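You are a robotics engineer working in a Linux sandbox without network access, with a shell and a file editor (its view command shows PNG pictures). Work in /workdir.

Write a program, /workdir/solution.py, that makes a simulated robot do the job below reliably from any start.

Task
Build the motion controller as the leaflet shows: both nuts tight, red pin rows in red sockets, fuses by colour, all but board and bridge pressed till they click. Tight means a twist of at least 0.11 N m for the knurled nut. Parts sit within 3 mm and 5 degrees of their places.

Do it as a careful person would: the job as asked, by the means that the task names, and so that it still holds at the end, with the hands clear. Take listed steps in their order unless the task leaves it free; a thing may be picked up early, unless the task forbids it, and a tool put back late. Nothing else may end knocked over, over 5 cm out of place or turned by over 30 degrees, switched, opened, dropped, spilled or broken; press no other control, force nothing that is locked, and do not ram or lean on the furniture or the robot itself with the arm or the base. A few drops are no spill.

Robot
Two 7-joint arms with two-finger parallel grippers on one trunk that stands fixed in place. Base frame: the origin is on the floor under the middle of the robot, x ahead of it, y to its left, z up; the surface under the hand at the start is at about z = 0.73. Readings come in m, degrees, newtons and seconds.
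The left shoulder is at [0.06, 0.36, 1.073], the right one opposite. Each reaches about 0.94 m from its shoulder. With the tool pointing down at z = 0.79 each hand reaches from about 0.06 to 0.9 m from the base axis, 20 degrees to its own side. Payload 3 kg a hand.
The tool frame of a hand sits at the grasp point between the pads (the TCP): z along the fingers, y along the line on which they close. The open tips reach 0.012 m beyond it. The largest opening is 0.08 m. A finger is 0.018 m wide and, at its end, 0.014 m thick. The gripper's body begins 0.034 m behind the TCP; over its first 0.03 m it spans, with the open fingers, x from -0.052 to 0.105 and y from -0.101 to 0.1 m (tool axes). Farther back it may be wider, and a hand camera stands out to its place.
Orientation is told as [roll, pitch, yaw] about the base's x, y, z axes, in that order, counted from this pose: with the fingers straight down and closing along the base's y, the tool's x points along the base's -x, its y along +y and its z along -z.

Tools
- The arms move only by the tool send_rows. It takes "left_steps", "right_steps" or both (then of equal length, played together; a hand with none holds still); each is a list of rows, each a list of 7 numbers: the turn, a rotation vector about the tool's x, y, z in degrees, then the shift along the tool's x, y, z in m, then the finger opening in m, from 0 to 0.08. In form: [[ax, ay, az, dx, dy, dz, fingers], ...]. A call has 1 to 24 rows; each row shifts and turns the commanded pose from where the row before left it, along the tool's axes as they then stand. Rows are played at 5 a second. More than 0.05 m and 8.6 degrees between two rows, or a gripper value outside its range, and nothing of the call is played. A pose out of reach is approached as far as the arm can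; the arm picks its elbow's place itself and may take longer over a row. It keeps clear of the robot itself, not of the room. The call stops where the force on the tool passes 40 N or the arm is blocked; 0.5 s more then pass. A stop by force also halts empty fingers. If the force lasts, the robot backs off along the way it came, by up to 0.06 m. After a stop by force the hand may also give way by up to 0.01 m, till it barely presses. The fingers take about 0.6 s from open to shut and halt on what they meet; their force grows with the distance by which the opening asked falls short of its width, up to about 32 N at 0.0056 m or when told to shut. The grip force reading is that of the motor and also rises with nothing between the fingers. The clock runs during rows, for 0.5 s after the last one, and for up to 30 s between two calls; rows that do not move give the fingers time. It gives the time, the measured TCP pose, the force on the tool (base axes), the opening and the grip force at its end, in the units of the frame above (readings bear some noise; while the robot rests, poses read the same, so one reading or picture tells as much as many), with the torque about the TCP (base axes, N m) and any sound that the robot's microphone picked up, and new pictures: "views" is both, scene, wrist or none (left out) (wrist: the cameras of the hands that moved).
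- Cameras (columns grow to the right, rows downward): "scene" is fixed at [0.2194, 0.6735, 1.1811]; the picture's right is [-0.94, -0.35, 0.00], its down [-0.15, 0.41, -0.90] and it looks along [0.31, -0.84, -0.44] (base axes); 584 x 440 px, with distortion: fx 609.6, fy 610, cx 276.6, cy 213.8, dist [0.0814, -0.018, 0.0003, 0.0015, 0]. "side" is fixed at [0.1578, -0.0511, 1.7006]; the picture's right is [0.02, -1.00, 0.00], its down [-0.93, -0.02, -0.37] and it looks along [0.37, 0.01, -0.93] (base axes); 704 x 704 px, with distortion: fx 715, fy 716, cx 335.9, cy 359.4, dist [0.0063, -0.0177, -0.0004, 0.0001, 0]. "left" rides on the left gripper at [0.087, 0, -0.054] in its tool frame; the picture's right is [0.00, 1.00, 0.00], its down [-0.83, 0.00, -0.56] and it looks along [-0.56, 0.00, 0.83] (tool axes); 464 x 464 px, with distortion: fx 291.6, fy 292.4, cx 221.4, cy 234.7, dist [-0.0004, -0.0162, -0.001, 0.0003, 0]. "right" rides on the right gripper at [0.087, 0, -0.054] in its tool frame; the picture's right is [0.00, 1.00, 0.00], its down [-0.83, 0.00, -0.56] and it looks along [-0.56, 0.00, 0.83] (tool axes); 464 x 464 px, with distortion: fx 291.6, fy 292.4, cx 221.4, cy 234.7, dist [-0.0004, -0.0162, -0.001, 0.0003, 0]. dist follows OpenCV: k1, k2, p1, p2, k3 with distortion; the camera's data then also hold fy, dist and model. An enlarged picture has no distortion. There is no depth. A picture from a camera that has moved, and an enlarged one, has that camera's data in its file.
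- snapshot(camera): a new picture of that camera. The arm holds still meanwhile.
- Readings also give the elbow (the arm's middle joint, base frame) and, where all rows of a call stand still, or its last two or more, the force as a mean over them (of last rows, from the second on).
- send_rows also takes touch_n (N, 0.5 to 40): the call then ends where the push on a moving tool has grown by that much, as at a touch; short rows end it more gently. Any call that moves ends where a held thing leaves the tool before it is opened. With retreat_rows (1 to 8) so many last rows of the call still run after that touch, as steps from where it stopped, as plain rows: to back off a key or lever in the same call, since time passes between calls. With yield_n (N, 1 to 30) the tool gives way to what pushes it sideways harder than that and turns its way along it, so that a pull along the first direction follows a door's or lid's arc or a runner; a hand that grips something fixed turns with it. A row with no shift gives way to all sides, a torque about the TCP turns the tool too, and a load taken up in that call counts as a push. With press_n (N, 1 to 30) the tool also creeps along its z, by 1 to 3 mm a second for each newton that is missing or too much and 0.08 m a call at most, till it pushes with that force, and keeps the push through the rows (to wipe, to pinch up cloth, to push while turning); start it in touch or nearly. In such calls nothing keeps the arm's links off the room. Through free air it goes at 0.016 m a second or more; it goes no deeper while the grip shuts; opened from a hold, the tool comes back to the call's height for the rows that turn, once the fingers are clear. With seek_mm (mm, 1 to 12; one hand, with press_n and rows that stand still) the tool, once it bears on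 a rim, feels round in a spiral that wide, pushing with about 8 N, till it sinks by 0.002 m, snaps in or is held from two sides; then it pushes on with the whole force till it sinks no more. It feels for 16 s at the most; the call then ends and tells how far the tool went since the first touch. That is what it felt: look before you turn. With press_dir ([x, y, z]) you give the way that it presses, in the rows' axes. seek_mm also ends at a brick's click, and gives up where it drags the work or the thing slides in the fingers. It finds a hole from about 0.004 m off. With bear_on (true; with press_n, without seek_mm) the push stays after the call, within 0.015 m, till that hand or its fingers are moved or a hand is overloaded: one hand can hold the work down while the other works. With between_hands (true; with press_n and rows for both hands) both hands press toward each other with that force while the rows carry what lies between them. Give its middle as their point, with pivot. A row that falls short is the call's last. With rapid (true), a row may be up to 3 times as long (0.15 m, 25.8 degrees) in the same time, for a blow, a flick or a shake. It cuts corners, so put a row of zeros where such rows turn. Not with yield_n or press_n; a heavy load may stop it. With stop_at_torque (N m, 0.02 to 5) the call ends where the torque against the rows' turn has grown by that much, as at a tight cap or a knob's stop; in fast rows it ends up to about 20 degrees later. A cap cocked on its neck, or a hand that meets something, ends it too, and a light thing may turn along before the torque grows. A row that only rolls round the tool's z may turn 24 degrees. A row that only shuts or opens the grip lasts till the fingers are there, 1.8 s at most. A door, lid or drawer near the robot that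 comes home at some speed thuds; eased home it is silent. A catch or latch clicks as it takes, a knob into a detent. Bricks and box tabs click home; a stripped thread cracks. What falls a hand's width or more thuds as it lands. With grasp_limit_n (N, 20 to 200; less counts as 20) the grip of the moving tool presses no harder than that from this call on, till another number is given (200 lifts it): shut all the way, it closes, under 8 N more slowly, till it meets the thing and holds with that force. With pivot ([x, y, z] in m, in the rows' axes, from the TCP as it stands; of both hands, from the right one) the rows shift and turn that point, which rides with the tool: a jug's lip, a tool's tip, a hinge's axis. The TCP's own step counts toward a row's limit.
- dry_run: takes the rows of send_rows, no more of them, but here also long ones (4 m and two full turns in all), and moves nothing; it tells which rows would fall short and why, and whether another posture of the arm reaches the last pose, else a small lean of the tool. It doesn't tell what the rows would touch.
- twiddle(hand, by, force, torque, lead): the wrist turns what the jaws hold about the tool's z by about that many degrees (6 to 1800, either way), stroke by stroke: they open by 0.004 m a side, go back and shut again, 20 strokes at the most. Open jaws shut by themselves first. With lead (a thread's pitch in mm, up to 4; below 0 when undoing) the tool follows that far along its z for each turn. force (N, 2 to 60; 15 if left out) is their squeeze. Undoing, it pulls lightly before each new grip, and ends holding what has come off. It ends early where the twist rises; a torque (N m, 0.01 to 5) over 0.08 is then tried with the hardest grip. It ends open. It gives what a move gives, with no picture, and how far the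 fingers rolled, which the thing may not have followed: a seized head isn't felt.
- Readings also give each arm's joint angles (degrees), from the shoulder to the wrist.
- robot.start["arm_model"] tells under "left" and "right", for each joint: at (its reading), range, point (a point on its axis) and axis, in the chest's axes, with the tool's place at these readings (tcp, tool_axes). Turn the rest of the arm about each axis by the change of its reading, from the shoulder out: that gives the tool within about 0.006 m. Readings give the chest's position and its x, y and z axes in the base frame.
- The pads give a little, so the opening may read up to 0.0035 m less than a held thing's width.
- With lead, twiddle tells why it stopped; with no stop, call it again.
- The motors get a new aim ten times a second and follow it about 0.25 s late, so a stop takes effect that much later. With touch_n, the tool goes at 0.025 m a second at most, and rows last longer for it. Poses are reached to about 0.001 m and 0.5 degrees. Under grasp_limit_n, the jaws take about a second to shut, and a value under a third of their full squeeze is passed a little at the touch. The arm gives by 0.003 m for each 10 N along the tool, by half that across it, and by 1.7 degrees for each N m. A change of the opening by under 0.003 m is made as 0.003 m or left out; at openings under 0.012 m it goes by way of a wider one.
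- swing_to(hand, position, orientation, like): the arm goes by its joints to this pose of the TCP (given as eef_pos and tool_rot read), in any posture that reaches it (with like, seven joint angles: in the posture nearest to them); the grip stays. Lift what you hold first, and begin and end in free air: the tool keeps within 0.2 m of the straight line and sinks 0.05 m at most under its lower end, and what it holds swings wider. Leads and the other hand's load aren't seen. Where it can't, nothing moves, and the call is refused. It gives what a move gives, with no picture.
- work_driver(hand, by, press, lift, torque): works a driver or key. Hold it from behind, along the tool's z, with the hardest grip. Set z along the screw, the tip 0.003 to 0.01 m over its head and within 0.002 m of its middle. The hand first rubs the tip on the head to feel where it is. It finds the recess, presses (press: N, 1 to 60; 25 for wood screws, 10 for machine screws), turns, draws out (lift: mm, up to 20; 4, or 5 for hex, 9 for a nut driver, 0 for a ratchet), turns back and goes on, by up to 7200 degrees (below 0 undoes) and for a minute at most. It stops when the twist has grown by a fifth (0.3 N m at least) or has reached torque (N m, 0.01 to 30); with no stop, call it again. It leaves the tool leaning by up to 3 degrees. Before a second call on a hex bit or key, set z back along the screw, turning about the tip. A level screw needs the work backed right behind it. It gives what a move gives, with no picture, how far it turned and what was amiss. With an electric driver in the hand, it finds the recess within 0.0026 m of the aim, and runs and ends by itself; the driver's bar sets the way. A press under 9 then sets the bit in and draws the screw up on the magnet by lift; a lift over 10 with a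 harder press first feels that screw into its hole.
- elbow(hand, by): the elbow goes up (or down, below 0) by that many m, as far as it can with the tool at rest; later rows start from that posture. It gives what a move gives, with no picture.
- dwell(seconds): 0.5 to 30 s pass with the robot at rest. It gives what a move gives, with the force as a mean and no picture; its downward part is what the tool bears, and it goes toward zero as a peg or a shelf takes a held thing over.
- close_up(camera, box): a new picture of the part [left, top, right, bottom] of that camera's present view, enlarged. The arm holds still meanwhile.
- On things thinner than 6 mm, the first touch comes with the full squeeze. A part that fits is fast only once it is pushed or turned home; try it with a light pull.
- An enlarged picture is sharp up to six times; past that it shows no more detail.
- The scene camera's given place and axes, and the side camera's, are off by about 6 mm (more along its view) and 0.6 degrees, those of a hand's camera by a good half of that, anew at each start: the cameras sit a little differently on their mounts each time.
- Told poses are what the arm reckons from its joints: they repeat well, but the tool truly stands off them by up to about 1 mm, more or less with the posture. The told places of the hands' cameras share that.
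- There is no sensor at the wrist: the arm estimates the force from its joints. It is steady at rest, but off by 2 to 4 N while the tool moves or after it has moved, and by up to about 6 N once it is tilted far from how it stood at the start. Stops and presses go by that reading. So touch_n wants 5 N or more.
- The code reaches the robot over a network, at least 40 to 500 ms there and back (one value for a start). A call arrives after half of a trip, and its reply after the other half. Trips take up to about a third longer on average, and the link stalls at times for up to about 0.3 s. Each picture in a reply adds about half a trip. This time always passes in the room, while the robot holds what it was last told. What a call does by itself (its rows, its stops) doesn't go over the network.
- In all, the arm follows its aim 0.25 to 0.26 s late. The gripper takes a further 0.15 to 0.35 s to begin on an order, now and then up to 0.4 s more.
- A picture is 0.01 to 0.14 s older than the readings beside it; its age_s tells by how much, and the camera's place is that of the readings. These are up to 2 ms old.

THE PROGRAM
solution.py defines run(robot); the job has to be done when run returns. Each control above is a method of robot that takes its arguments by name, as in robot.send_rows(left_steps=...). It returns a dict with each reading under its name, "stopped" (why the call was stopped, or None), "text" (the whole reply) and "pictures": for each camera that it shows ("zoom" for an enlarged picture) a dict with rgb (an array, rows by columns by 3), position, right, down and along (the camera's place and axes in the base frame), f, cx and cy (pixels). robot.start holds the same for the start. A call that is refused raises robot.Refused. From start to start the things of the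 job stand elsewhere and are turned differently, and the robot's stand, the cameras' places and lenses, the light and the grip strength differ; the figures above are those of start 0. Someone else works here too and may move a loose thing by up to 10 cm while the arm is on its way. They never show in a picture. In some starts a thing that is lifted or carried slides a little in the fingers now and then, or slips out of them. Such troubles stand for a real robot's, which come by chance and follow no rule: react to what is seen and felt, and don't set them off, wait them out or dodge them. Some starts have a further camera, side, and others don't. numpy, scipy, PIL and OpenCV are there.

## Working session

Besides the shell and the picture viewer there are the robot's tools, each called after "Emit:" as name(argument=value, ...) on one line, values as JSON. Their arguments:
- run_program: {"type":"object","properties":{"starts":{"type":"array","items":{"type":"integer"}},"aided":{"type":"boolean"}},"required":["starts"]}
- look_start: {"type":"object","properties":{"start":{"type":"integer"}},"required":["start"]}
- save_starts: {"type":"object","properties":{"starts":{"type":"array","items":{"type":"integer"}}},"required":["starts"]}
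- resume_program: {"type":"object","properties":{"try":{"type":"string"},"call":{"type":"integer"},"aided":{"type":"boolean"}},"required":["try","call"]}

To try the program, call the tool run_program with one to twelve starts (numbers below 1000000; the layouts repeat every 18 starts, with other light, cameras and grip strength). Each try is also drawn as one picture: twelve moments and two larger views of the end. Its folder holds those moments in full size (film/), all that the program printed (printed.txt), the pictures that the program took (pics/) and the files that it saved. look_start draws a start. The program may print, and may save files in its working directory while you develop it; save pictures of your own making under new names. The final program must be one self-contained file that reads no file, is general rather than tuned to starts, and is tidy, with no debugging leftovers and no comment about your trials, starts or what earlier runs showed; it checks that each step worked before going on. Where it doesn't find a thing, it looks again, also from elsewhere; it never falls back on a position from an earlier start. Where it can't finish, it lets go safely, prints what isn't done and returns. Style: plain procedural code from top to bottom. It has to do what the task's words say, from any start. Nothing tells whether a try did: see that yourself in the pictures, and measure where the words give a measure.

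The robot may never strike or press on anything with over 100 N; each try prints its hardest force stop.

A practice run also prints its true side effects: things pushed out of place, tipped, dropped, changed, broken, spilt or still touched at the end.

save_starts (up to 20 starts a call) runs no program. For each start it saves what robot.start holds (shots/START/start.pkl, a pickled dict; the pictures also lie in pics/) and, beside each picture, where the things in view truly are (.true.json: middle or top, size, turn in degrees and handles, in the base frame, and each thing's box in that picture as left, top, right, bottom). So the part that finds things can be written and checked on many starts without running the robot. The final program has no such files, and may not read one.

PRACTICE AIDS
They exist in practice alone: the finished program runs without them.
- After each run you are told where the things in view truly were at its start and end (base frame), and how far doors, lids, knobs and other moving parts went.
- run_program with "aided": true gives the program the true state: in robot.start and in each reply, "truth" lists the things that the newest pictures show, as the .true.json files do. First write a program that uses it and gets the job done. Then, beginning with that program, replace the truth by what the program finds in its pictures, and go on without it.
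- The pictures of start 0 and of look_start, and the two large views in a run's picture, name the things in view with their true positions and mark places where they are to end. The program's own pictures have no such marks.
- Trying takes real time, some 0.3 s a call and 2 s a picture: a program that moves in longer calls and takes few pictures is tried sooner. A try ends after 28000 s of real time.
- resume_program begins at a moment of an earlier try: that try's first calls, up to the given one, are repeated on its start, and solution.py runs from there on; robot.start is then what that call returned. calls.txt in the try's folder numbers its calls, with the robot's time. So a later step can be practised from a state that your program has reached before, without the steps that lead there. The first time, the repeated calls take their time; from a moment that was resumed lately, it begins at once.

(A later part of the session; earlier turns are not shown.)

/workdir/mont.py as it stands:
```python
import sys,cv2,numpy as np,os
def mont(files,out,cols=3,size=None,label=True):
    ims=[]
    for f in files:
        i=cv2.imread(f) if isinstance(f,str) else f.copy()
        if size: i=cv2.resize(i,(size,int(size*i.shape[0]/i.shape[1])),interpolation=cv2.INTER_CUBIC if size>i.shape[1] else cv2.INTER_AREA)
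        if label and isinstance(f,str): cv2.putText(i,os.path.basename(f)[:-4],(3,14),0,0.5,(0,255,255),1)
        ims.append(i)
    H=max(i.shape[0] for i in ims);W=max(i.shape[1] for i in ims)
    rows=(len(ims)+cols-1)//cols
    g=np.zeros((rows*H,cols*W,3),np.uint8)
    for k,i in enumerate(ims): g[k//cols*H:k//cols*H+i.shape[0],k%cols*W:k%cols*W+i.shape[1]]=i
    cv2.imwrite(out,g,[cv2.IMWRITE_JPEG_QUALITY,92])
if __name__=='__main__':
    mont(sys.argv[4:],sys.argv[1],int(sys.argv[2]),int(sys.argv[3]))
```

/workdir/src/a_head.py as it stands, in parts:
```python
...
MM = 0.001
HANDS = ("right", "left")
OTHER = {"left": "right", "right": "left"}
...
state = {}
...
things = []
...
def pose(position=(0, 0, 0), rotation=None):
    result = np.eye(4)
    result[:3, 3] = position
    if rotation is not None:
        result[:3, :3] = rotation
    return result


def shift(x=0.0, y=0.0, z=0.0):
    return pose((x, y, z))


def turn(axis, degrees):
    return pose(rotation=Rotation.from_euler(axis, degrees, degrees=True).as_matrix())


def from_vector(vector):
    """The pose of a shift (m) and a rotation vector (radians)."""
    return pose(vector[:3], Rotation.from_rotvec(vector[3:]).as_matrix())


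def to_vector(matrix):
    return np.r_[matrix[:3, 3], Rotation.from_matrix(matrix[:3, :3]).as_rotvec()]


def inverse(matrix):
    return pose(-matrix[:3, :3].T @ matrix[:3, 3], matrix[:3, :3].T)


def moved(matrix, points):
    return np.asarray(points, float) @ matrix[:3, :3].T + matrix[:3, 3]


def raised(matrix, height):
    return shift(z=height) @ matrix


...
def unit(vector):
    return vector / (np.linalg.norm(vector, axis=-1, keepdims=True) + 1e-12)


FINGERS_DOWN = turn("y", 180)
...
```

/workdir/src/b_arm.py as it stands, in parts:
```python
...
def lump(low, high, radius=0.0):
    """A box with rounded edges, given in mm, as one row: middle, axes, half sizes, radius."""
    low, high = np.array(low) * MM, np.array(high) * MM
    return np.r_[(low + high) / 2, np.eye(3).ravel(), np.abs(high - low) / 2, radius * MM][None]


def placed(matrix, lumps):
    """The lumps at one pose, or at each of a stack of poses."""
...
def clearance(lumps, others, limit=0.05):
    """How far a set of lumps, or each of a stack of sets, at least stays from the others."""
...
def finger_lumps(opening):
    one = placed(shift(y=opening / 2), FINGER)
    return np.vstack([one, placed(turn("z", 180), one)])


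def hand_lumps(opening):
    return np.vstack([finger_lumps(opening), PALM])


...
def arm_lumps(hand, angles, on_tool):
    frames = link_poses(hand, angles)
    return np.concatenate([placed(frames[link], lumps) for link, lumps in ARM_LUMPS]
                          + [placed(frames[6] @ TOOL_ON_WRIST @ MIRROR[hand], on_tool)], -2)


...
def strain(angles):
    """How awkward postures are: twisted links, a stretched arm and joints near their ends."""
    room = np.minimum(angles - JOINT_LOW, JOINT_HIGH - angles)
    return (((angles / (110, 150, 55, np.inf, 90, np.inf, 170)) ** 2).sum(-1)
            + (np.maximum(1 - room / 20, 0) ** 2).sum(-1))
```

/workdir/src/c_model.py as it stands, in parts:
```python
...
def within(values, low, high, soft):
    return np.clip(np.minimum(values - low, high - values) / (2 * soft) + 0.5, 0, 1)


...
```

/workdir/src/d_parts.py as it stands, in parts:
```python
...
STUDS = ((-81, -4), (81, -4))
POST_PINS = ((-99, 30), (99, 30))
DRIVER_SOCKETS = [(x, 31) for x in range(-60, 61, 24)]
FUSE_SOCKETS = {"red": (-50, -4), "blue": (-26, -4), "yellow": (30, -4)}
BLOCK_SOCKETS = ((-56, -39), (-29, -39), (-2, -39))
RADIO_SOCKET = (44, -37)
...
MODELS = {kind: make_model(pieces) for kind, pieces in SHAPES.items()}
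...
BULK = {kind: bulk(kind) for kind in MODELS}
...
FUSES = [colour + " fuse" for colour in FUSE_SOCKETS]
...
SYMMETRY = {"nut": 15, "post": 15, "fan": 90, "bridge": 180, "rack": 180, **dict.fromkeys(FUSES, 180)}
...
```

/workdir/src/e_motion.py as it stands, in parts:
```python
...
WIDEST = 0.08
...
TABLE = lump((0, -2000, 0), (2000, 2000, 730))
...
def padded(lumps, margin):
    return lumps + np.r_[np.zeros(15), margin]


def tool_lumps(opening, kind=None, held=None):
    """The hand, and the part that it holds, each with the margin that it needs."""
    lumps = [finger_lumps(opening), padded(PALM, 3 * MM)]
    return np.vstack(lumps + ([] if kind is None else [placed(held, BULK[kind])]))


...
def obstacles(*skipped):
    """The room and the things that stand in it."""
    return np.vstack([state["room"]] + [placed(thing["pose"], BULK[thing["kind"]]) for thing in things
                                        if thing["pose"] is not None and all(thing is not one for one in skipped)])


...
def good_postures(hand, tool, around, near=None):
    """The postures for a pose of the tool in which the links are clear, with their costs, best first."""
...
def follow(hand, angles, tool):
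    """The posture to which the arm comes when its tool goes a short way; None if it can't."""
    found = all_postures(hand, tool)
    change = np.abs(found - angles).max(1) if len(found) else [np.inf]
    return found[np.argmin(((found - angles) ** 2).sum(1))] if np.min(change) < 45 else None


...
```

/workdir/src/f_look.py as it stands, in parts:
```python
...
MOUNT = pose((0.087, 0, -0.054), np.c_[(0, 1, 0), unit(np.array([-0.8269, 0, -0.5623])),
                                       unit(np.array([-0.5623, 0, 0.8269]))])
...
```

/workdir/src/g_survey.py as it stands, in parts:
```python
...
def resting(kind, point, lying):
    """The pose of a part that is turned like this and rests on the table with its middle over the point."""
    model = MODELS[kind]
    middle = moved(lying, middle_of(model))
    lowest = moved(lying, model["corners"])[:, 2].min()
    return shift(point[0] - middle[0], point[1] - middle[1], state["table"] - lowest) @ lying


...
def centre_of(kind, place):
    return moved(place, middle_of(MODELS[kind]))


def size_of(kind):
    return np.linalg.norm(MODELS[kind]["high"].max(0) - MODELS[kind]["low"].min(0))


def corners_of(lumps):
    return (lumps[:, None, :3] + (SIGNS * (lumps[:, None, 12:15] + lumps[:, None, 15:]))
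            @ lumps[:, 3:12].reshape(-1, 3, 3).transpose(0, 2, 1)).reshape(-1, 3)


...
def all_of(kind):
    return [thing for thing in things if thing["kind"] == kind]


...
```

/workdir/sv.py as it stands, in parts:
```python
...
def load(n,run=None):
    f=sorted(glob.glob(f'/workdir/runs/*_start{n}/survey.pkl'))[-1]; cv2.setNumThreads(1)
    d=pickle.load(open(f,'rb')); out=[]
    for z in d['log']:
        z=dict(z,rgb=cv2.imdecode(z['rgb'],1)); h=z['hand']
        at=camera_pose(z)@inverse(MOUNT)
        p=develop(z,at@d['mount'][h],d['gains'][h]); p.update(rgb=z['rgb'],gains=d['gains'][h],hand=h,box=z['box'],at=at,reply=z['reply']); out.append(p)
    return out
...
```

```bash
cd /workdir; cat src/f_look.py src/g_survey.py; cat build.py lib.py x2.py
```

```text
# ---------------------------------------------------------------------------------------------
# The hand cameras
# ---------------------------------------------------------------------------------------------

MOUNT = pose((0.087, 0, -0.054), np.c_[(0, 1, 0), unit(np.array([-0.8269, 0, -0.5623])),
                                       unit(np.array([-0.5623, 0, 0.8269]))])


def camera_pose(shot):
    left, _, right = np.linalg.svd(np.c_[shot["right"], shot["down"], shot["along"]])
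    return pose(shot["position"], left @ right)


def whole_view(hand, tool=None):
    """What the hand's camera covers, without a picture."""
    arm = arms[hand]
    return dict(arm["lens"], pose=(arm["at"] if tool is None else tool) @ arm["mount"])


def take_picture(hand, box):
    arm = arms[hand]
    shot = state["robot"].close_up(camera=hand, box=[int(side) for side in box])["pictures"]["zoom"]
    arm["at"] = camera_pose(shot) @ inverse(MOUNT)
    arm["bias"] = inverse(told_pose(hand)) @ arm["at"]
    return develop(shot, arm["at"] @ arm["mount"], arm["gains"])


def look_at(hand, points, margin=0.005):
    """An enlarged picture that holds the points, as far as the camera sees them."""
    view = whole_view(hand)
    full = view["size"]
    depth = np.maximum(moved(inverse(view["pose"]), points)[:, 2:], 0.03)
    pixels = np.clip(project(view, points), 0, full)
    low = np.maximum(pixels - margin * view["f"] / depth, 0).min(0)
    high = np.minimum(pixels + margin * view["f"] / depth, full).max(0)
    size = int(np.clip((high - low).max(), full / 6, full))
    corner = np.clip((low + high - size) / 2, 0, full - size).astype(int)
    return take_picture(hand, (*corner, *(corner + size)))


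def outline(kind, place):
    model = MODELS[kind]
    return moved(place, np.where(SIGNS < 0, model["low"].min(0), model["high"].max(0)))


def fingers_seen(hand):
    return finger_pair(float(reading(hand, "finger_gap"))), arms[hand]["at"]


def calibrate(hand):
    """Finds how the camera really sits on the hand, from where it sees the open fingers."""
    arm = arms[hand]
    fingers = fingers_seen(hand)[0]
    picture = dict(take_picture(hand, (0, 0, arm["lens"]["size"], arm["lens"]["size"])), pose=MOUNT)
    way = unit(MOUNT[:3, 3])
    guesses = best_matches(picture, fingers, [pose(way * depth * MM) for depth in range(-9, 10, 3)], 0.009,
                           normal=way, detail=200)
    slack = (6, 6, 6, 0.3, 0.3, 0.3)
    place, share = max((fit_pose([picture], fingers, guess, slack, windows=(8, 6, 4, 3, 2, 1.5))
                        for _, _, guess in guesses), key=lambda fit: fit[1])
    if share < 0.45:
        return False
    arm["mount"] = inverse(place) @ MOUNT
    pads = [moved(arm["at"], np.where(SIGNS < 0, fingers["low"][piece], fingers["high"][piece])) for piece in (0, 3)]
    pictures = [dict(look_at(hand, pad, 0.008), pose=MOUNT) for pad in pads]
    place, share = fit_pose(pictures, fingers, place, slack, windows=(5, 4, 3, 2, 1.5))
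    arm["mount"] = inverse(place) @ MOUNT
    return True


def begin(robot):
    cv2.setNumThreads(1)
    state.update(robot=robot, reply=robot.start, table=0.73, room=TABLE)
    things.clear()
    for hand, arm in arms.items():
        shot = robot.start["pictures"][hand]
        arm.update(at=told_pose(hand), bias=np.eye(4), opening=WIDEST, thing=None, held=None, mount=MOUNT,
                   gains=wood_gains(shot["rgb"]),
                   lens=dict(f=shot["f"], centre=np.array([shot["cx"], shot["cy"]]), size=len(shot["rgb"])))


def viewpoint(eye, yaw, pitch):
    """The pose of the tool that has its camera at this place."""
    place = hand_pose((0, 0, 0), yaw, pitch)
    return pose(np.array(eye) - moved(place, MOUNT[:3, 3])) @ place


# ---------------------------------------------------------------------------------------------
# Finding the things on the table
# ---------------------------------------------------------------------------------------------

def resting(kind, point, lying):
    """The pose of a part that is turned like this and rests on the table with its middle over the point."""
    model = MODELS[kind]
    middle = moved(lying, middle_of(model))
    lowest = moved(lying, model["corners"])[:, 2].min()
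    return shift(point[0] - middle[0], point[1] - middle[1], state["table"] - lowest) @ lying


def rest_poses(kind, point):
    yaws = range(0, 360 if kind in LYING else SYMMETRY.get(kind, 360), 6 if kind in LARGE else 15)
    return [resting(kind, point, turn("z", yaw) @ LYING.get(kind, np.eye(4))) for yaw in yaws]


def centre_of(kind, place):
    return moved(place, middle_of(MODELS[kind]))


def size_of(kind):
    return np.linalg.norm(MODELS[kind]["high"].max(0) - MODELS[kind]["low"].min(0))


def corners_of(lumps):
    return (lumps[:, None, :3] + (SIGNS * (lumps[:, None, 12:15] + lumps[:, None, 15:]))
            @ lumps[:, 3:12].reshape(-1, 3, 3).transpose(0, 2, 1)).reshape(-1, 3)


def cover(pictures, points, margin):
    """Takes what the points enclose, with a margin, out of the search in these pictures."""
    for picture in pictures:
        depth = moved(inverse(picture["pose"]), points)[:, 2]
        if depth.min() > 0.01:
            hull = cv2.convexHull(np.int32(np.clip(project(picture, points), -9999, 9999)))
            cv2.fillConvexPoly(picture["open"], hull, 0)
            cv2.polylines(picture["open"], [hull], True, 0, 1 + int(2 * margin * picture["f"] / depth.mean()))


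def values_at(picture, plane, points):
    """The plane's values where the picture shows the points, and 0 elsewhere."""
    u, v = np.moveaxis(np.rint(project(picture, points)).astype(int), -1, 0)
    shown = (np.minimum(u, v) >= 0) & (np.maximum(u, v) < len(plane))
    return plane[v * shown, u * shown] * shown


def shown_share(picture, kind, place):
    return values_at(picture, picture["open"], outline(kind, place)).mean()


def table_shows(pictures, colour, xs, ys):
    """Where on a grid in the table's plane any of the pictures has this colour."""
    points = np.stack(np.meshgrid(xs, ys, [state["table"]], indexing="ij"), -1)[:, :, 0]
    return np.max([values_at(picture, picture["shares"][COLOURS.index(colour)] * picture["open"], points)
                   for picture in pictures], 0) > 127


def find_wall(pictures):
    """The wall beside the table's right edge, as a lump."""
    xs, ys = np.arange(0.42, 0.8, 0.02), np.arange(-0.9, -0.3, 0.002)
    edge = ys[ndimage.minimum_filter1d(table_shows(pictures, "wood", xs, ys), 9, origin=-4).argmax(1)]
    first, second = np.triu_indices(len(xs), 5)
    slope = np.median((edge[first] - edge[second]) / (xs[first] - xs[second]))
    foot = shift(0, np.median(edge - slope * xs)) @ turn("z", np.degrees(np.arctan(slope)))
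    return placed(foot, lump((-500, -300, 0), (1500, -20, 2000)))


def find_leaflets(pictures):
    """What stands at the back of the table, as a row of lumps that lean like the leaflets."""
    xs, ys = np.arange(0.56, 1.1, 0.002), np.arange(-0.7, 0.7, 0.01)
    wood = table_shows(pictures, "wood", xs, ys).T
    begins = (table_shows(pictures, "grey", xs, ys).T & ~ndimage.maximum_filter1d(wood, 3, origin=-1)
              & (ndimage.uniform_filter1d(np.float32(wood), 41, origin=-20) < 0.3))
    feet = ndimage.median_filter(np.where(begins.any(1), xs[begins.argmax(1)], xs[-1]), 9)
    feet = ndimage.grey_opening(feet, 11)
    return np.vstack([placed(shift(x, y, state["table"]) @ turn("y", 25.9), lump((0, -10, 0), (120, 10, 310), 3))
                      for x, y in zip(feet, ys)])


def patches(kind, pictures):
    """The middles of the patches that have the colour and about the size of this kind of thing."""
    found, size = [], size_of(kind)
    height = np.ptp(moved(LYING.get(kind, np.eye(4)), MODELS[kind]["corners"])[:, 2])
    for picture in pictures:
        whole = np.array([(0, 0), (picture["size"],) * 2])
        mask = np.uint8(evidence(picture, COLOURS.index(KINDS[kind][1]), *whole) > 0.1)
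        mask = cv2.morphologyEx(mask, cv2.MORPH_CLOSE, np.ones((5, 5), np.uint8))
        _, _, boxes, middles = cv2.connectedComponentsWithStats(mask)
        for box, middle in zip(boxes[1:], middles[1:]):
            point = on_level(picture, middle, state["table"] + 0.65 * height)
            scale = moved(inverse(picture["pose"]), point)[2] / picture["f"]
            share = np.sqrt(box[4]) * scale / size
            if share > 0.1 and box[2:4].max() * scale < 2.5 * size:
                found.append((-abs(share - 0.5), point))
    found = [point for _, point in sorted(found, key=lambda patch: -patch[0])]
    return [point for index, point in enumerate(found)
            if all(np.linalg.norm(point - earlier) > size / 4 for earlier in found[:index])]


def judge(kind, place, pictures, rim):
    """How well all the pictures that look there bear out a part at this pose."""
    size = size_of(kind)
    scores = [(shown_share(picture, kind, place), picture) for picture in pictures]
    scores = [(shown ** 2 * picture["f"], best_matches(picture, MODELS[kind], [place], 0.004 + size / 30, rim=rim))
              for shown, picture in scores if shown > (0.2 if size > 0.1 else 0.7)]
    scores = np.array([(weight, matches[0][1]) for weight, matches in scores] + [(30, 0)])
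    return np.average(scores[:, 1], weights=scores[:, 0])


def search(kind, pictures):
    """Where the pictures show things of this kind: (score, pose), best first."""
    found, size, model = [], size_of(kind), MODELS[kind]
    vivid = KINDS[kind][1] not in ("grey", "black")
    rim = 0 if vivid else min(size / 9, 0.006)
    for point in patches(kind, pictures)[:8 if size > 0.2 else 30]:
        poses = rest_poses(kind, point)
        picture = max(pictures, key=lambda view: shown_share(view, kind, poses[0]) ** 3 * view["f"]
                      - 100 * np.linalg.norm(view["pose"][:3, 3] - point))
        for _, _, place in best_matches(picture, model, poses, size / 2, detail=90 if size > 0.1 else 36, rim=rim)[:1]:
            place, edges = fit_pose([picture], model, place, (size * 50, size * 50, 0.3, 0.3, 0.3, 5))
            colours = judge(kind, place, pictures, rim)
            found.append((np.sqrt(max(colours, 0) * max(edges - 0.25, 0.3 * vivid)), place))
    found.sort(key=lambda match: -match[0])
    centres = np.array([centre_of(kind, place) for _, place in found])
    return [match for index, match in enumerate(found)
            if (np.linalg.norm((centres[:index] - centres[index])[:, :2], axis=1) > 0.015).all()]


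def overview(hand):
    """The camera's whole picture and two enlarged ones, with the robot itself left out of the search."""
    size = arms[hand]["lens"]["size"]
    part = int(0.58 * size)
    pictures = [take_picture(hand, box) for box in ((0, 0, size, size), (0, 0, part, part), (size - part, 0, size, part))]
    pictures[0]["open"][int(0.96 * size):] = 0
    fingers = placed(arms[hand]["at"], finger_lumps(float(reading(hand, "finger_gap"))))
    for lumps in np.split(fingers, 2) + list(present_arm(OTHER[hand])[:, None]):
        cover(pictures, corners_of(lumps), 0.002)
    return pictures


def tour(offset):
    """Pictures of the whole table; the offset gives other points of view."""
    pictures = []
    for hand, columns in (("right", (-0.36, -0.10)), ("left", (0.18,))):
        park(OTHER[hand])
        rows = [(0.39, 20), (0.55, 0)]
        for y in columns:
            for x, pitch in rows:
                swing(hand, viewpoint((x + offset[0], y + offset[1], 1.13), 0, pitch))
                if arms[hand]["mount"] is MOUNT:
                    calibrate(hand)
                pictures += overview(hand)
            rows.reverse()
    return pictures


def cover_room(pictures):
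    """Leaves the floor, the wall and the leaflets out of the search."""
    for picture in pictures:
        points = on_level(picture, np.indices(picture["open"].shape).T, state["table"])
        wall = state["wall"][0]
        beyond = ((points - wall[:3]) @ wall[3:12].reshape(3, 3))[..., 1] < wall[13] + 0.02
        picture["open"][beyond | (points[..., 0] < 0.2)] = 0
    for one in state["leaflets"]:
        cover(pictures, corners_of(one[None]), 0.003)


def cover_things(pictures, *skipped):
    for thing in things:
        if thing["pose"] is not None and all(thing is not one for one in skipped):
            cover(pictures, moved(thing["pose"], MODELS[thing["kind"]]["corners"]), 0.003)


def all_of(kind):
    return [thing for thing in things if thing["kind"] == kind]


def take_stock(pictures, kinds):
    """Adds the things of these kinds that are not yet known."""
    for kind in kinds:
        missing = KINDS[kind][0] - len(all_of(kind))
        for score, place in search(kind, pictures)[:missing] if missing else ():
            if score > 0.22:
                things.append(dict(kind=kind, pose=place, seated=False))
                cover(pictures, moved(place, MODELS[kind]["corners"]), 0.003)


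def survey():
    """Finds the wall, the leaflets and all the parts; looks again from elsewhere while any are missing."""
    for hand in HANDS:
        if arms[hand]["at"][2, 3] < 1.03:
            slide(hand, raised(arms[hand]["at"], 1.04 - arms[hand]["at"][2, 3]))
    for offset in ((0, 0), (0.03, 0.07), (-0.02, -0.05)):
        pictures = tour(offset)
        state.update(wall=find_wall(pictures), leaflets=np.zeros((0, 16)))
        cover_room(pictures)
        cover_things(pictures)
        take_stock(pictures, ("board", "power supply"))
        state["leaflets"] = find_leaflets(pictures)
        state["room"] = np.vstack([TABLE, state["wall"], state["leaflets"]])
        cover_room(pictures)
        take_stock(pictures, KINDS)
        missing = [kind for kind, (count, _) in KINDS.items() if len(all_of(kind)) < count]
        if not missing:
            return
    raise Trouble("not found: " + ", ".join(missing))
import glob,sys
def source(extra=None,upto='z'):
    s=''.join(open(f).read() for f in sorted(glob.glob('/workdir/src/*.py')) if f.split('/')[-1][0]<=upto)
    if extra: s+='\n'+open(extra).read()
    return s.rstrip()+'\n'
if __name__=='__main__':
    open('/workdir/solution.py','w').write(''.join([source()]+['\n\n'+open(f).read() for f in sys.argv[1:]]))
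import glob as _g
for _f in sorted(_g.glob('/workdir/src/*.py')): exec(compile(open(_f).read(),_f,'exec'))
import pickle,time,json
from mont import mont
np.set_printoptions(precision=3,suppress=True,linewidth=170)
import pickle,time
def run(robot):
    begin(robot); log=[]; t0=time.time()
    real=robot.close_up
    class R:
        def __getattr__(s,n): return getattr(robot,n)
        def close_up(s,**k):
            r=real(**k); z=dict(r['pictures']['zoom']); z['rgb']=cv2.imencode('.png',z['rgb'])[1]; log.append(dict(z,hand=k['camera'],box=k['box'],reply={a:b for a,b in state['reply'].items() if a not in('pictures','arm_model')})); return r
    state['robot']=R()
    try: survey()
    except Trouble as e: print(e)
    pickle.dump(dict(log=log,things=things,room=state['room'],mount={h:arms[h]['mount'] for h in HANDS},gains={h:arms[h]['gains'] for h in HANDS}),open('survey.pkl','wb'))
    print(len(log),'real',round(time.time()-t0))
```

View /workdir/start0/pics/000_side.png

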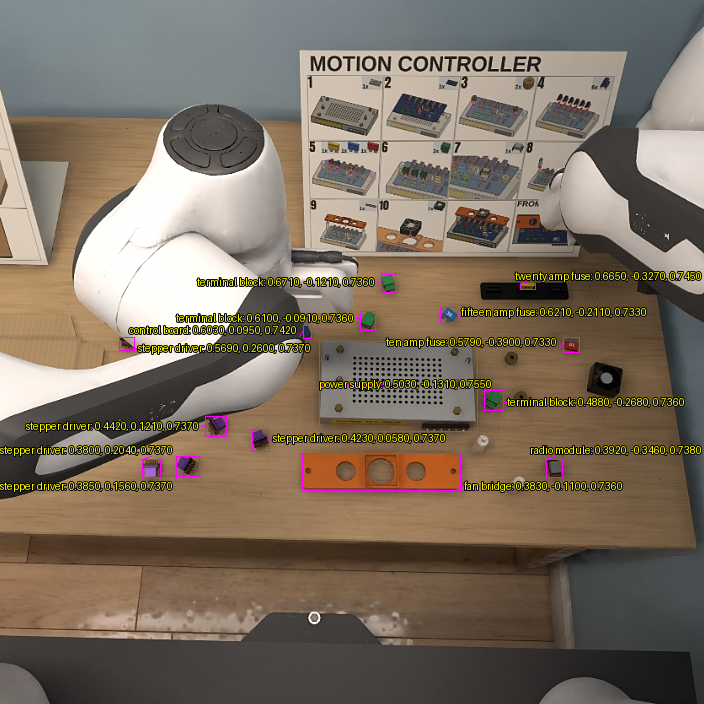

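```bash
cd /workdir; ls v | head -100; cat truth.py sv.py t4.py mock0.py; ls runs; ls runs/010* | head -30
```

```text
a.jpg
b.jpg
c.jpg
lay0.pkl
lay1.pkl
lay10.pkl
lay11.pkl
lay12.pkl
lay13.pkl
lay14.pkl
lay15.pkl
lay16.pkl
lay17.pkl
lay2.pkl
lay3.pkl
lay4.pkl
lay5.pkl
lay6.pkl
lay7.pkl
lay8.pkl
lay9.pkl
s0.jpg
s1.jpg
s10.jpg
s11.jpg
s12.jpg
s13.jpg
s14.jpg
s15.jpg
s16.jpg
s17.jpg
s2.jpg
s3.jpg
s4.jpg
s5.jpg
s6.jpg
s7.jpg
s8.jpg
s9.jpg
sides0.jpg
sides1.jpg
sides2.jpg
import json,glob
def things(s):
    out=[]
    for f in sorted(glob.glob(f'/workdir/shots/{s}/pics/*.true.json')):
        for t in json.load(open(f))['things']:
            if not any(o['name']==t['name'] and o['centre']==t['centre'] for o in out): out.append(t)
    return out
if __name__=='__main__':
    for s in range(18):
        T=things(s)
        print(s,' | '.join(f"{t['name'].split()[0][:5]} {t['centre'][0]:.2f},{t['centre'][1]:.2f} y{t['yaw']:.0f} t{t['tilt']}" for t in sorted(T,key=lambda t:t['name'])))
    print({(t['name'],tuple(t['size'])) for s in range(18) for t in things(s)})
from lib import *
from truth import things as true_things
def load(n,run=None):
    f=sorted(glob.glob(f'/workdir/runs/*_start{n}/survey.pkl'))[-1]; cv2.setNumThreads(1)
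    d=pickle.load(open(f,'rb')); out=[]
    for z in d['log']:
        z=dict(z,rgb=cv2.imdecode(z['rgb'],1)); h=z['hand']
        at=camera_pose(z)@inverse(MOUNT)
        p=develop(z,at@d['mount'][h],d['gains'][h]); p.update(rgb=z['rgb'],gains=d['gains'][h],hand=h,box=z['box'],at=at,reply=z['reply']); out.append(p)
    return out
def bgr(p): return np.clip((p['rgb']*p['gains'])[...,::-1],0,255).astype(np.uint8)
import glob,sys
from sv import *
import resource
def prep(n,k=0):
    state.update(table=0.73); P=[p for p in load(n) if p['box'][2]-p['box'][0] in (269,270,464)]
    for p in P:
        for f in np.split(placed(p['at'],finger_lumps(0.08)),2): cover([p],corners_of(f),0.002)
        if p['box'][3]==464: p['open'][445:]=0
    return P[:20] if k==0 else P[20+18*(k-1):20+18*k]
if __name__=='__main__':
  for n in map(int,sys.argv[1:]):
    P=prep(n); t=time.process_time(); w=find_wall(P); line=f'{n} wall {w[0,1]+0.14:.3f} {w[0,6]:.2f}'
    state.update(wall=w,leaflets=np.zeros((0,16))); cover_room(P)
    found=[]
    for kind,(count,col) in KINDS.items():
        if kind=='bridge': L=state['leaflets']=find_leaflets(P); cover_room(P)
        F=search(kind,P)
        line+=f" | {kind[:6]} {min([f[0] for f in F[:count]]+[9 if len(F)>=count else -1]):.2f}"+(f"/{F[count][0]:.2f}" if len(F)>count and F[count][0]>0.15 else '')
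        for sc,pl in F[:count]: cover(P,moved(pl,MODELS[kind]['corners']),0.003); found.append((kind,pl))
    T=true_things(n); miss=[t['name'] for t in T if min(np.linalg.norm(centre_of(k,pl)[:2]-t['centre'][:2]) for k,pl in found)>0.008]
    print(line,miss,f'{time.process_time()-t:.0f}s',resource.getrusage(0).ru_maxrss//1000)
    pickle.dump(dict(things=found,wall=w,leaflets=L),open(f'v/lay{n}.pkl','wb'))
    ims=[bgr(p)//(2-p['open'][...,None]) for p in P if p['box'][3]==464]
    mont(ims,f'v/s{n}.jpg',3,464)
from lib import *
class Refused(Exception): pass
class Kin:
    Refused=Refused
    def __init__(s,n):
        s.start=pickle.load(open(f'/workdir/shots/{n}/start.pkl','rb')); s.t=0; s.calls=0
        s.q={h:(np.array(s.start[h+'_joint angles'])-JOINT_ZERO)*JOINT_SIGN for h in HANDS}
        s.T={h:tool_pose(h,s.q[h]) for h in HANDS}; s.gap={h:0.08 for h in HANDS}
    def reply(s,stopped=None,text=''):
        r=dict(stopped=stopped,time_s=s.t,text=text,pictures={}); s.calls+=1
        for h in HANDS:
            T=s.T[h]; r[h+'_eef_pos']=list(T[:3,3]); r[h+'_tool_rot']=list(Rotation.from_matrix((T@FINGERS_DOWN)[:3,:3]).as_euler('xyz',degrees=True))
            r[h+'_joint angles']=list(s.q[h]*JOINT_SIGN+JOINT_ZERO); r[h+'_finger_gap']=s.gap[h]; r[h+'_force']=[0,0,0]; r[h+'_grasp_force']=0
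        return r
    def put(s,h,T,like):
        P=all_postures(h,T)
        if not len(P): return False
        s.q[h]=P[((P-like)**2).sum(1).argmin()]; s.T[h]=T; return True
    def swing_to(s,hand,position,orientation,like):
        T=pose(position,Rotation.from_euler('xyz',orientation,degrees=True).as_matrix())@FINGERS_DOWN; q=s.q[hand]
        if not s.put(hand,T,(np.array(like)-JOINT_ZERO)*JOINT_SIGN): raise Refused('out of reach')
        s.t+=0.9+np.abs(q-s.q[hand]).max()/44
        return s.reply()
    def send_rows(s,left_steps=None,right_steps=None,**k):
        for h,rows in (('left',left_steps),('right',right_steps)):
            for r in rows or []:
                assert np.linalg.norm(r[:3])<=8.6 and np.linalg.norm(r[3:6])<=0.05
                s.put(h,s.T[h]@from_vector(np.r_[r[3:6],np.radians(r[:3])]),s.q[h]); s.gap[h]=r[6]; s.t+=0.2
        s.t+=0.5
        return s.reply()
    def close_up(s,camera,box):
        C=s.T[camera]@MOUNT; z=464/(box[2]-box[0]); o=s.start['pictures'][camera]
        return dict(pictures=dict(zoom=dict(rgb=cv2.resize(o['rgb'][box[1]:box[3],box[0]:box[2]],(464,464)),position=C[:3,3],right=C[:3,0],down=C[:3,1],along=C[:3,2],f=291.6*z,cx=(221.9-box[0])*z-.5,cy=(235.2-box[1])*z-.5)))
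002_start0
003_start0
004_start0
005_start0
006_start0
007_start1
007_start2
007_start3
008_start0
008_start1
008_start2
008_start3
009_start10
009_start4
009_start5
009_start6
009_start7
009_start8
009_start9
010_start11
010_start12
010_start13
010_start14
010_start15
010_start16
010_start17
010_start8
runs/010_start11:
calls.txt
film
film.png
pics
printed.txt
solution.py
survey.pkl

runs/010_start12:
calls.txt
film
film.png
pics
printed.txt
solution.py
survey.pkl

runs/010_start13:
calls.txt
film
film.png
pics
printed.txt
solution.py
survey.pkl

runs/010_start14:
calls.txt
film
```

```bash
cd /workdir; cat > src/h_plan.py <<'EOF'
# ---------------------------------------------------------------------------------------------
# Grips, and plans that take a part from where it lies to its seat
# ---------------------------------------------------------------------------------------------

# Grips from above in which a part can be seated: closing axis, width, middle, height of the fingertips.
TOP_GRIPS = {"board": [("y", 15.9, 2.5, -3, 12.5), ("x", 18.9, 2.5, -3, 12.5)], "nut": [("y", 17.6, 0, 0, 3.5)],
             "driver": [("y", 14.85, 0, 0, 8)], "block": [("y", 13, 0, 0, 7)], "post": [("y", 14.4, 0, 0, 30)],
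             "radio": [("x", 23.4, 0, 0, 1.5), ("y", 12.9, 0, 0, 5.6)], "bridge": [("y", 48.2, 0, 0, 1.2)],
             "fan": [("y", 40, 0, 0, 8)], **dict.fromkeys(FUSES, [("y", 5.5, 0, 0, 6)])}
# Boxes by whose opposite faces a part can be held in other ways: corners and closing axes.
HOLDS = {"driver": [((-7.85, -10.2, 0), (7.85, 10.2, 5.1), "xy"), ((-4.8, -7.4, 6.5), (4.8, 7.4, 17.5), "xy")],
         "radio": [((-11.7, -7.65, 0), (11.7, 7.65, 5.1), "xy")], "block": [((-8.5, -6.5, 0), (8.5, 6.5, 15), "xy")],
         "post": [((-2, -7.2, 0), (2, 7.2, 49), "y")], "fan": [((-20, -20, 0), (20, 20, 20), "xyz")],
         "nut": [((-2, -8.8, 0), (2, 8.8, 12), "y"), ((-6, -6, 0), (6, 6, 12), "z")], "board": [], "bridge": [],
         **dict.fromkeys(FUSES, [((-9.2, -2.3, 0), (9.2, 2.3, 11), "xy")])}
ACROSS = {"x": turn("z", 90) @ FINGERS_DOWN, "y": FINGERS_DOWN, "z": turn("x", 90) @ FINGERS_DOWN}
HALF_TURN = turn("z", 180)
PICK_PLAY, SEAT_PLAY, NARROWEST = 8 * MM, 4 * MM, 12.5 * MM
BACK, LIFT = 0.05, 0.04


def opened(grip, play):
    return max(grip["width"] + play, NARROWEST)


def twins(kind):
    """The turns about its z that leave a part as it was, but for the half turn."""
    return [turn("z", angle) for angle in range(0, 180, SYMMETRY.get(kind, 180))]


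def top_grips(kind):
    """The grips in which a part can be seated. A grip's pose is that of the tool in the part's frame."""
    grips = []
    for rank, (axis, width, x, y, tip) in enumerate(TOP_GRIPS[kind]):
        for lean in (0,) if kind == "nut" else (0, 15, -15, 30, -30):
            height = tip + 6 * np.cos(np.radians(lean)) + 7.5 * abs(np.sin(np.radians(lean)))
            place = pose(np.array([x, y, height]) * MM) @ ACROSS[axis] @ turn("y", lean) @ shift(z=-6 * MM)
            grips += [dict(pose=place @ side, width=width * MM, cost=0.3 * rank + abs(lean) / 10)
                      for side in (np.eye(4), HALF_TURN)[:1 if kind in SYMMETRY else 2]]
    return grips


def alike(kind, grip):
    """The grips that can't be told from this one once the part is in the hand."""
    turns = twins(kind) + [twin @ HALF_TURN for twin in twins(kind) if kind in SYMMETRY]
    return [dict(grip, pose=twin @ grip["pose"]) for twin in turns]


def side_grips(kind, place, around, top=np.inf):
    """Any grips for a part at this pose, with the fingertips on it no higher than top."""
    grips = []
    model = MODELS[kind]
    own = BULK[kind] if kind in ("nut", "post") else np.vstack(
        [lump(low / MM, high / MM) for low, high in zip(model["low"], model["high"])])
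    offsets = np.array([(x, 0, z) for x in np.arange(-22, 22.1, 1) for z in np.arange(-22, 22.1, 1)]) * MM
    for (low, high, axes), twin in itertools.product(HOLDS[kind], twins(kind)):
        low, high = np.array(low) * MM, np.array(high) * MM
        for axis, lean in itertools.product(axes, range(0, 360, 15)):
            frame = twin @ pose((low + high) / 2) @ ACROSS[axis] @ turn("y", lean)
            across, along = (place @ frame)[2, 1:3]
            if along > -0.55 or abs(across) > 0.45:
                continue
            sizes = np.where(np.arange(3) == "xyz".index(axis), 0, high - low)
            width = (high - low).sum() - sizes.sum()
            grid = np.stack(np.meshgrid(*[np.linspace(-0.45, 0.45, 8 if size else 1) * size for size in sizes]), -1)
            face = moved(inverse(frame) @ twin, grid.reshape(-1, 3) + (low + high) / 2) - offsets[:, None]
            touched = within(face[..., 0], -8 * MM, 8 * MM, MM) * within(face[..., 2], -6 * MM, 11 * MM, MM)
            area = touched.mean(1) * sizes[sizes > 0].prod() / MM ** 2
            cost = 25 / (area + 0.1) + np.linalg.norm(offsets - (0, 0, -4 * MM), axis=1) / 0.04 + 2 * (1 + along)
            poses = np.tile(frame, (len(offsets), 1, 1))
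            poses[:, :3, 3] = moved(frame, offsets)
            tips = corners_of(finger_lumps(width)[::3])
            fitting = (area > 14) & ((poses[:, :3, 3] + (tips @ frame[:3, :3].T).max(0))[:, 2] < top)
            fitting &= (place @ poses)[:, 2, 3] + (tips @ (place @ frame)[2, :3]).min() > state["table"] + 0.5 * MM
            order = np.nonzero(fitting)[0][np.argsort(cost[fitting])][:40]
            if not len(order):
                continue
            free = clearance(placed(poses[order], finger_lumps(width + 1.2 * MM)), own, MM) > 0
            fingers = finger_lumps(max(width + PICK_PLAY, NARROWEST))
            free &= clearance(placed(place @ poses[order], fingers), around, MM) > 0
            grips += [dict(pose=poses[best] @ side, width=width, cost=cost[best])
                      for best in order[free][:1] for side in (np.eye(4), HALF_TURN)]
    return grips


def surroundings(*skipped):
    """The obstacles, with a margin round all but the table."""
    around = padded(obstacles(*skipped), 1.5 * MM)
    around[0] = lump((0, -2000, 0), (2000, 2000, state["table"] / MM))
    return around


def line_of_sight(eye, point):
    way = point - eye
    axes = Rotation.align_vectors([way], [(0, 0, 1)])[0].as_matrix()
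    return placed(pose(eye, axes), lump((0, 0, 20), (0, 0, np.linalg.norm(way) / MM - 8), 1))


def access(hand, tool, opening, around, ends):
    """How the arm can have its tool at this pose and go from there to each end: (cost, posture at the first end)."""
    stops = [tool @ from_vector(share * to_vector(inverse(tool) @ end)) for end in ends for share in (0.3, 0.6, 1)]
    lumps = placed(np.array([tool] + stops), tool_lumps(opening))
    if clearance(lumps, around, MM).min() <= 0:
        return None
    tightness = 1 - clearance(lumps, around[1:], 5 * MM).min() / (5 * MM)
    for angles, cost in list(zip(*good_postures(hand, tool, around)))[:3]:
        postures = [follow(hand, angles, end) for end in ends]
        if all(one is not None for one in postures):
            return max(cost, *strain(np.array(postures))) + tightness, postures[0]
    return None


def way_to_pick(hand, kind, place, grip, around):
    """The cheapest way to take the part in a grip like this one."""
    ways = []
    for one in alike(kind, grip) if grip.get("alike") else [grip]:
        tool = place @ one["pose"]
        start = tool @ shift(z=-BACK)
        found = access(hand, tool, opened(one, PICK_PLAY), around, [start, raised(tool, LIFT)])
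        if found:
            sight = line_of_sight(moved(start, MOUNT[:3, 3]), centre_of(kind, place))
            hidden = clearance(sight, around[1:], MM) <= 0
            ways.append(dict(hand=hand, grip=one, cost=found[0] + one["cost"] + 3 * hidden, angles=found[1]))
    return min(ways, key=lambda way: way["cost"], default=None)


def way_to_seat(hand, kind, seat, grip, around):
    """The cheapest way to seat a part that is held in this grip, with the turn that it is to have there."""
    ways = []
    for twin in alike(kind, dict(pose=np.eye(4))):
        tool = seat @ twin["pose"] @ grip["pose"]
        found = access(hand, tool, opened(grip, SEAT_PLAY), around, [raised(tool, LIFT)])
        if found:
            ways.append(dict(hand=hand, grip=grip, cost=found[0], angles=found[1], twin=twin["pose"]))
    return min(ways, key=lambda way: way["cost"], default=None)


def ways_to_seat(thing, seat):
    around = surroundings(thing)
    ways = [way_to_seat(hand, thing["kind"], seat, grip, around) for hand in HANDS for grip in top_grips(thing["kind"])]
    return sorted(filter(None, ways), key=lambda way: way["cost"] + way["grip"]["cost"])


def direct_plan(thing, place, endings):
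    """One hand picks the part and seats it."""
    around, plans = surroundings(thing), []
    for ending in endings if place[2, 2] > 0.7 else ():
        if plans and ending["cost"] + ending["grip"]["cost"] > min(plan["cost"] for plan in plans):
            break
        pick = way_to_pick(ending["hand"], thing["kind"], place, dict(ending["grip"], alike=True), around)
        if pick:
            plans.append(dict(pick=pick, ending=ending, cost=pick["cost"] + ending["cost"]))
    return min(plans, key=lambda plan: plan["cost"], default=None)


def hands_clear(given, taken):
    """The least gap between two hands that hold a part in these grips, or come to them and leave them."""
    gaps = []
    for one, two in ((given, taken), (taken, given)):
        way = np.array([one["pose"] @ shift(z=-back) for back in (0, 0.01, 0.025, BACK)])
        moving, still = placed(way, hand_lumps(opened(one, PICK_PLAY))), placed(two["pose"], hand_lumps(two["width"]))
        gaps += [clearance(moving[:, :6], still[:6], 0.02).min() + 2 * MM, clearance(moving[:, 6:], still, 0.02).min()]
    return min(gaps)


def find_meeting(giver, given, taken, around):
    """A pose of the part in the air at which both hands can hold it, with their postures."""
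    taker = OTHER[giver]
    ways = given["pose"][:3, 2], taken["pose"][:3, 2]
    up, towards = unit(-ways[0] - ways[1]), unit(ways[1] - ways[0]) * (1 if giver == "left" else -1)
    upright = pose(rotation=np.array([np.cross(towards, up), towards, up]))
    meetings = []
    for yaw, roll, pitch in sorted(itertools.product((0, 30, -30, 60, -60), (0, 20, -20), (0, -25, 25)),
                                   key=lambda turns: np.abs(turns).sum()):
        for point in MEETING_POINTS:
            place = pose(point) @ turn("z", yaw) @ turn("x", roll) @ turn("y", pitch) @ upright
            tools = place @ given["pose"], place @ taken["pose"]
            first = access(giver, tools[0], WIDEST / 2, around, [tools[0], tools[0] @ shift(z=-BACK)])
            if not first:
                continue
            both = np.vstack([around, arm_lumps(giver, first[1], np.zeros((0, 16)))])
            second = access(taker, tools[1], WIDEST / 2, both, [tools[1] @ shift(z=-BACK)])
            if second:
                over = clearance(placed(pose((*point[:2], 0)), lump((0, 0, 740), (0, 0, 850))), around[1:], 0.06)
                meetings.append(dict(place=place, angles={giver: first[1], taker: second[1]},
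                                     cost=first[0] + second[0] + 1 - max(over, 0) / 0.06))
        if len(meetings) >= 12:
            break
    return min(meetings, key=lambda meeting: meeting["cost"], default=None)


MEETING_POINTS = ((0.42, 0.0, 0.9), (0.46, 0.1, 0.9), (0.46, -0.08, 0.94))


def passing_plan(thing, place, endings):
    """One hand picks the part and passes it to the other, which seats it."""
    kind, around = thing["kind"], surroundings(thing)
    grips = side_grips(kind, place, around, (TOP_GRIPS[kind][0][4] - 1.4) * MM)
    picks = [way_to_pick(hand, kind, place, grip, around) for grip in grips
             for hand in {OTHER[ending["hand"]] for ending in endings}]
    pairs = [(pick["cost"] + ending["cost"] + ending["grip"]["cost"], pick, ending, taken)
             for pick in filter(None, picks) for ending in endings if ending["hand"] != pick["hand"]
             for taken in alike(kind, ending["grip"])]
    plans = []
    for cost, pick, ending, taken in sorted(pairs, key=lambda pair: pair[0]):
        if plans and (len(plans) > 3 or cost + 2 > min(plan["cost"] for plan in plans)):
            break
        gap = hands_clear(pick["grip"], taken)
        meeting = gap > 3 * MM and find_meeting(pick["hand"], pick["grip"], taken, around)
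        if meeting:
            plans.append(dict(pick=pick, ending=ending, taken=taken, meeting=meeting, cost=cost + meeting["cost"]))
    return min(plans, key=lambda plan: plan["cost"], default=None)


def best_plan(thing, place, endings):
    return direct_plan(thing, place, endings) or (passing_plan(thing, place, endings) if place[2, 2] < 0.9 else None)


def free_spots(thing):
    """Points on the table, among the other things, where there is room for this one; the best first."""
    known = np.array([other["pose"][:3, 3] for other in things if other["pose"] is not None])
    points = np.array([(x, y, state["table"] + 0.02) for x in np.arange(0.3, 0.66, 0.02)
                       for y in np.arange(-0.3, 0.24, 0.02)])
    points = points[(points[:, 0] > known[:, 0].min() - 0.04)]
    probes = np.tile(lump((0, 0, -15), (0, 0, 40)), (len(points), 1, 1))
    probes[:, 0, :3] += points
    room = clearance(probes, obstacles(thing)[1:], 0.2) - min(size_of(thing["kind"]) / 2, 0.055)
    cost = np.linalg.norm(points[:, :2] - (0.45, 0), axis=1) + 4 * np.maximum(0.05 - room, 0)
    points = points[room > 0.012][np.argsort(cost[room > 0.012])]
    return [point for index, point in enumerate(points)
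            if (np.linalg.norm(points[:index] - point, axis=1) > 0.025).all()] + list(points[::7])


def moving_plan(thing, endings):
    """One hand puts the part down at a spot from which there is a plan for it."""
    kind, place, around = thing["kind"], thing["pose"], surroundings(thing)
    grips = [dict(grip, alike=True) for grip in top_grips(kind)] if place[2, 2] > 0.9 else side_grips(kind, place, around)
    picks = [way_to_pick(hand, kind, place, grip, around) for grip in grips for hand in HANDS]
    picks = sorted(filter(None, picks), key=lambda pick: pick["cost"])[:4]
    plans = []
    for point in free_spots(thing)[:10] if picks else ():
        for yaw in range(0, 360, 45):
            spot = resting(kind, point, turn("z", yaw) @ pose(rotation=place[:3, :3]))
            if clearance(placed(spot, BULK[kind]), around[1:]) < 8 * MM:
                continue
            drops = [(pick, way_to_pick(pick["hand"], kind, spot, dict(pick["grip"], alike=False), around)) for pick in picks]
            drops = [(pick["cost"] + drop["cost"], pick, drop) for pick, drop in drops if drop]
            if drops:
                cost, pick, drop = min(drops, key=lambda one: one[0])
                plans.append(dict(pick=pick, drop=drop, spot=spot, cost=cost))
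        if len(plans) >= 12:
            break
    good = []
    for plan in sorted(plans, key=lambda plan: plan["cost"]):
        onward = best_plan(thing, plan["spot"], endings)
        if onward:
            good.append(dict(plan, cost=plan["cost"] + onward["cost"]))
        if len(good) >= 3:
            break
    return min(good, key=lambda plan: plan["cost"], default=None)
EOF
cat >> src/d_parts.py <<'EOF'
EOF
python3 - <<'EOF'
s=open('/workdir/src/d_parts.py').read().rstrip('\n')
s+='''
# The steps of the leaflet, in their order: the part, what it is seated on, and where.
STEPS = ([("board", "power supply", (0, 0, 8))] + [("nut", "power supply", (x, y, 9.6)) for x, y in STUDS]
         + [("driver", "board", (x, y, 10.1)) for x, y in DRIVER_SOCKETS]
         + [(colour + " fuse", "board", (x, y, 10.6)) for colour, (x, y) in FUSE_SOCKETS.items()]
         + [("block", "board", (x, y, 11.1)) for x, y in BLOCK_SOCKETS] + [("radio", "board", (*RADIO_SOCKET, 10.1))]
         + [("post", "power supply", (x, y, 0)) for x, y in POST_PINS]
         + [("bridge", "power supply", (0, 30, 49)), ("fan", "bridge", (0, 0, 7))])


'''
open('/workdir/src/d_parts.py','w').write(s)
EOF
cat > t7.py <<'EOF'
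import sys
from lib import *
def setup(n):
    d=pickle.load(open(f'v/lay{n}.pkl','rb')); things.clear()
    things.extend(dict(kind=k,pose=p,seated=False) for k,p in d['things'])
    state.update(table=0.73,wall=d['wall'],leaflets=d['leaflets'],room=np.vstack([TABLE,d['wall'],d['leaflets']]))
def tilt(T): return np.degrees(np.arccos(-T[2,2]))
if __name__=='__main__':
  for n in map(int,sys.argv[1:]):
    setup(n); t0=time.process_time(); line=f'{n}:'
    for kind,base,at in STEPS:
        seat=all_of(base)[0]['pose']@pose(np.array(at)*MM)
        th=[t for t in all_of(kind) if not t['seated']][0]
        t=time.process_time()
        E=ways_to_seat(th,seat)
        if not E: line+=f' {kind[:5]}:NOSEAT'
        else:
            p=best_plan(th,th['pose'],E); tag=''
            if p is None:
                m=moving_plan(th,E)
                if m: tag=f"m{m['pick']['hand'][0]}"; p=best_plan(th,m['spot'],E)
            if p is None: line+=f' {kind[:5]}:NOPLAN'
            else: line+=f" {kind[:3]}:{tag}{p['pick']['hand'][0].upper()}{'>' if 'meeting' in p else ''}{p['cost']:.0f}"+(f"l{p['ending']['grip']['cost']*10:.0f}" if p['ending']['grip']['cost']>1 else '')
        if time.process_time()-t>3: line+=f'({time.process_time()-t:.0f}s)'
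        th.update(pose=seat,seated=True)
    print(line,f'{time.process_time()-t0:.0f}s',flush=True)
EOF
export OMP_NUM_THREADS=1 OPENBLAS_NUM_THREADS=1; timeout 500 python3 t7.py 0 1
```

```text
0: boa:R0 nut:R1 nut:R1 dri:R>4 dri:R>5 dri:L>4 dri:R>4 dri:R>3 dri:L>3 red f:NOPLAN blue :NOPLAN yello:NOPLAN blo:L>4 block:NOPLAN blo:L>5 rad:L3 pos:L1(3s) pos:R1 bridg:NOPLAN fan:R1 25s
1: boa:R0 nut:L2 nut:R1 dri:R>4 dri:L>4 dri:R>5 dri:L>4 dri:R>3 dri:R>3 red f:NOPLAN blue :NOPLAN yello:NOPLAN blo:L>4 blo:mrL>3(3s) blo:L>8 rad:R6l33 pos:L1 pos:R0 bri:R0 fan:L4l15 23s
```

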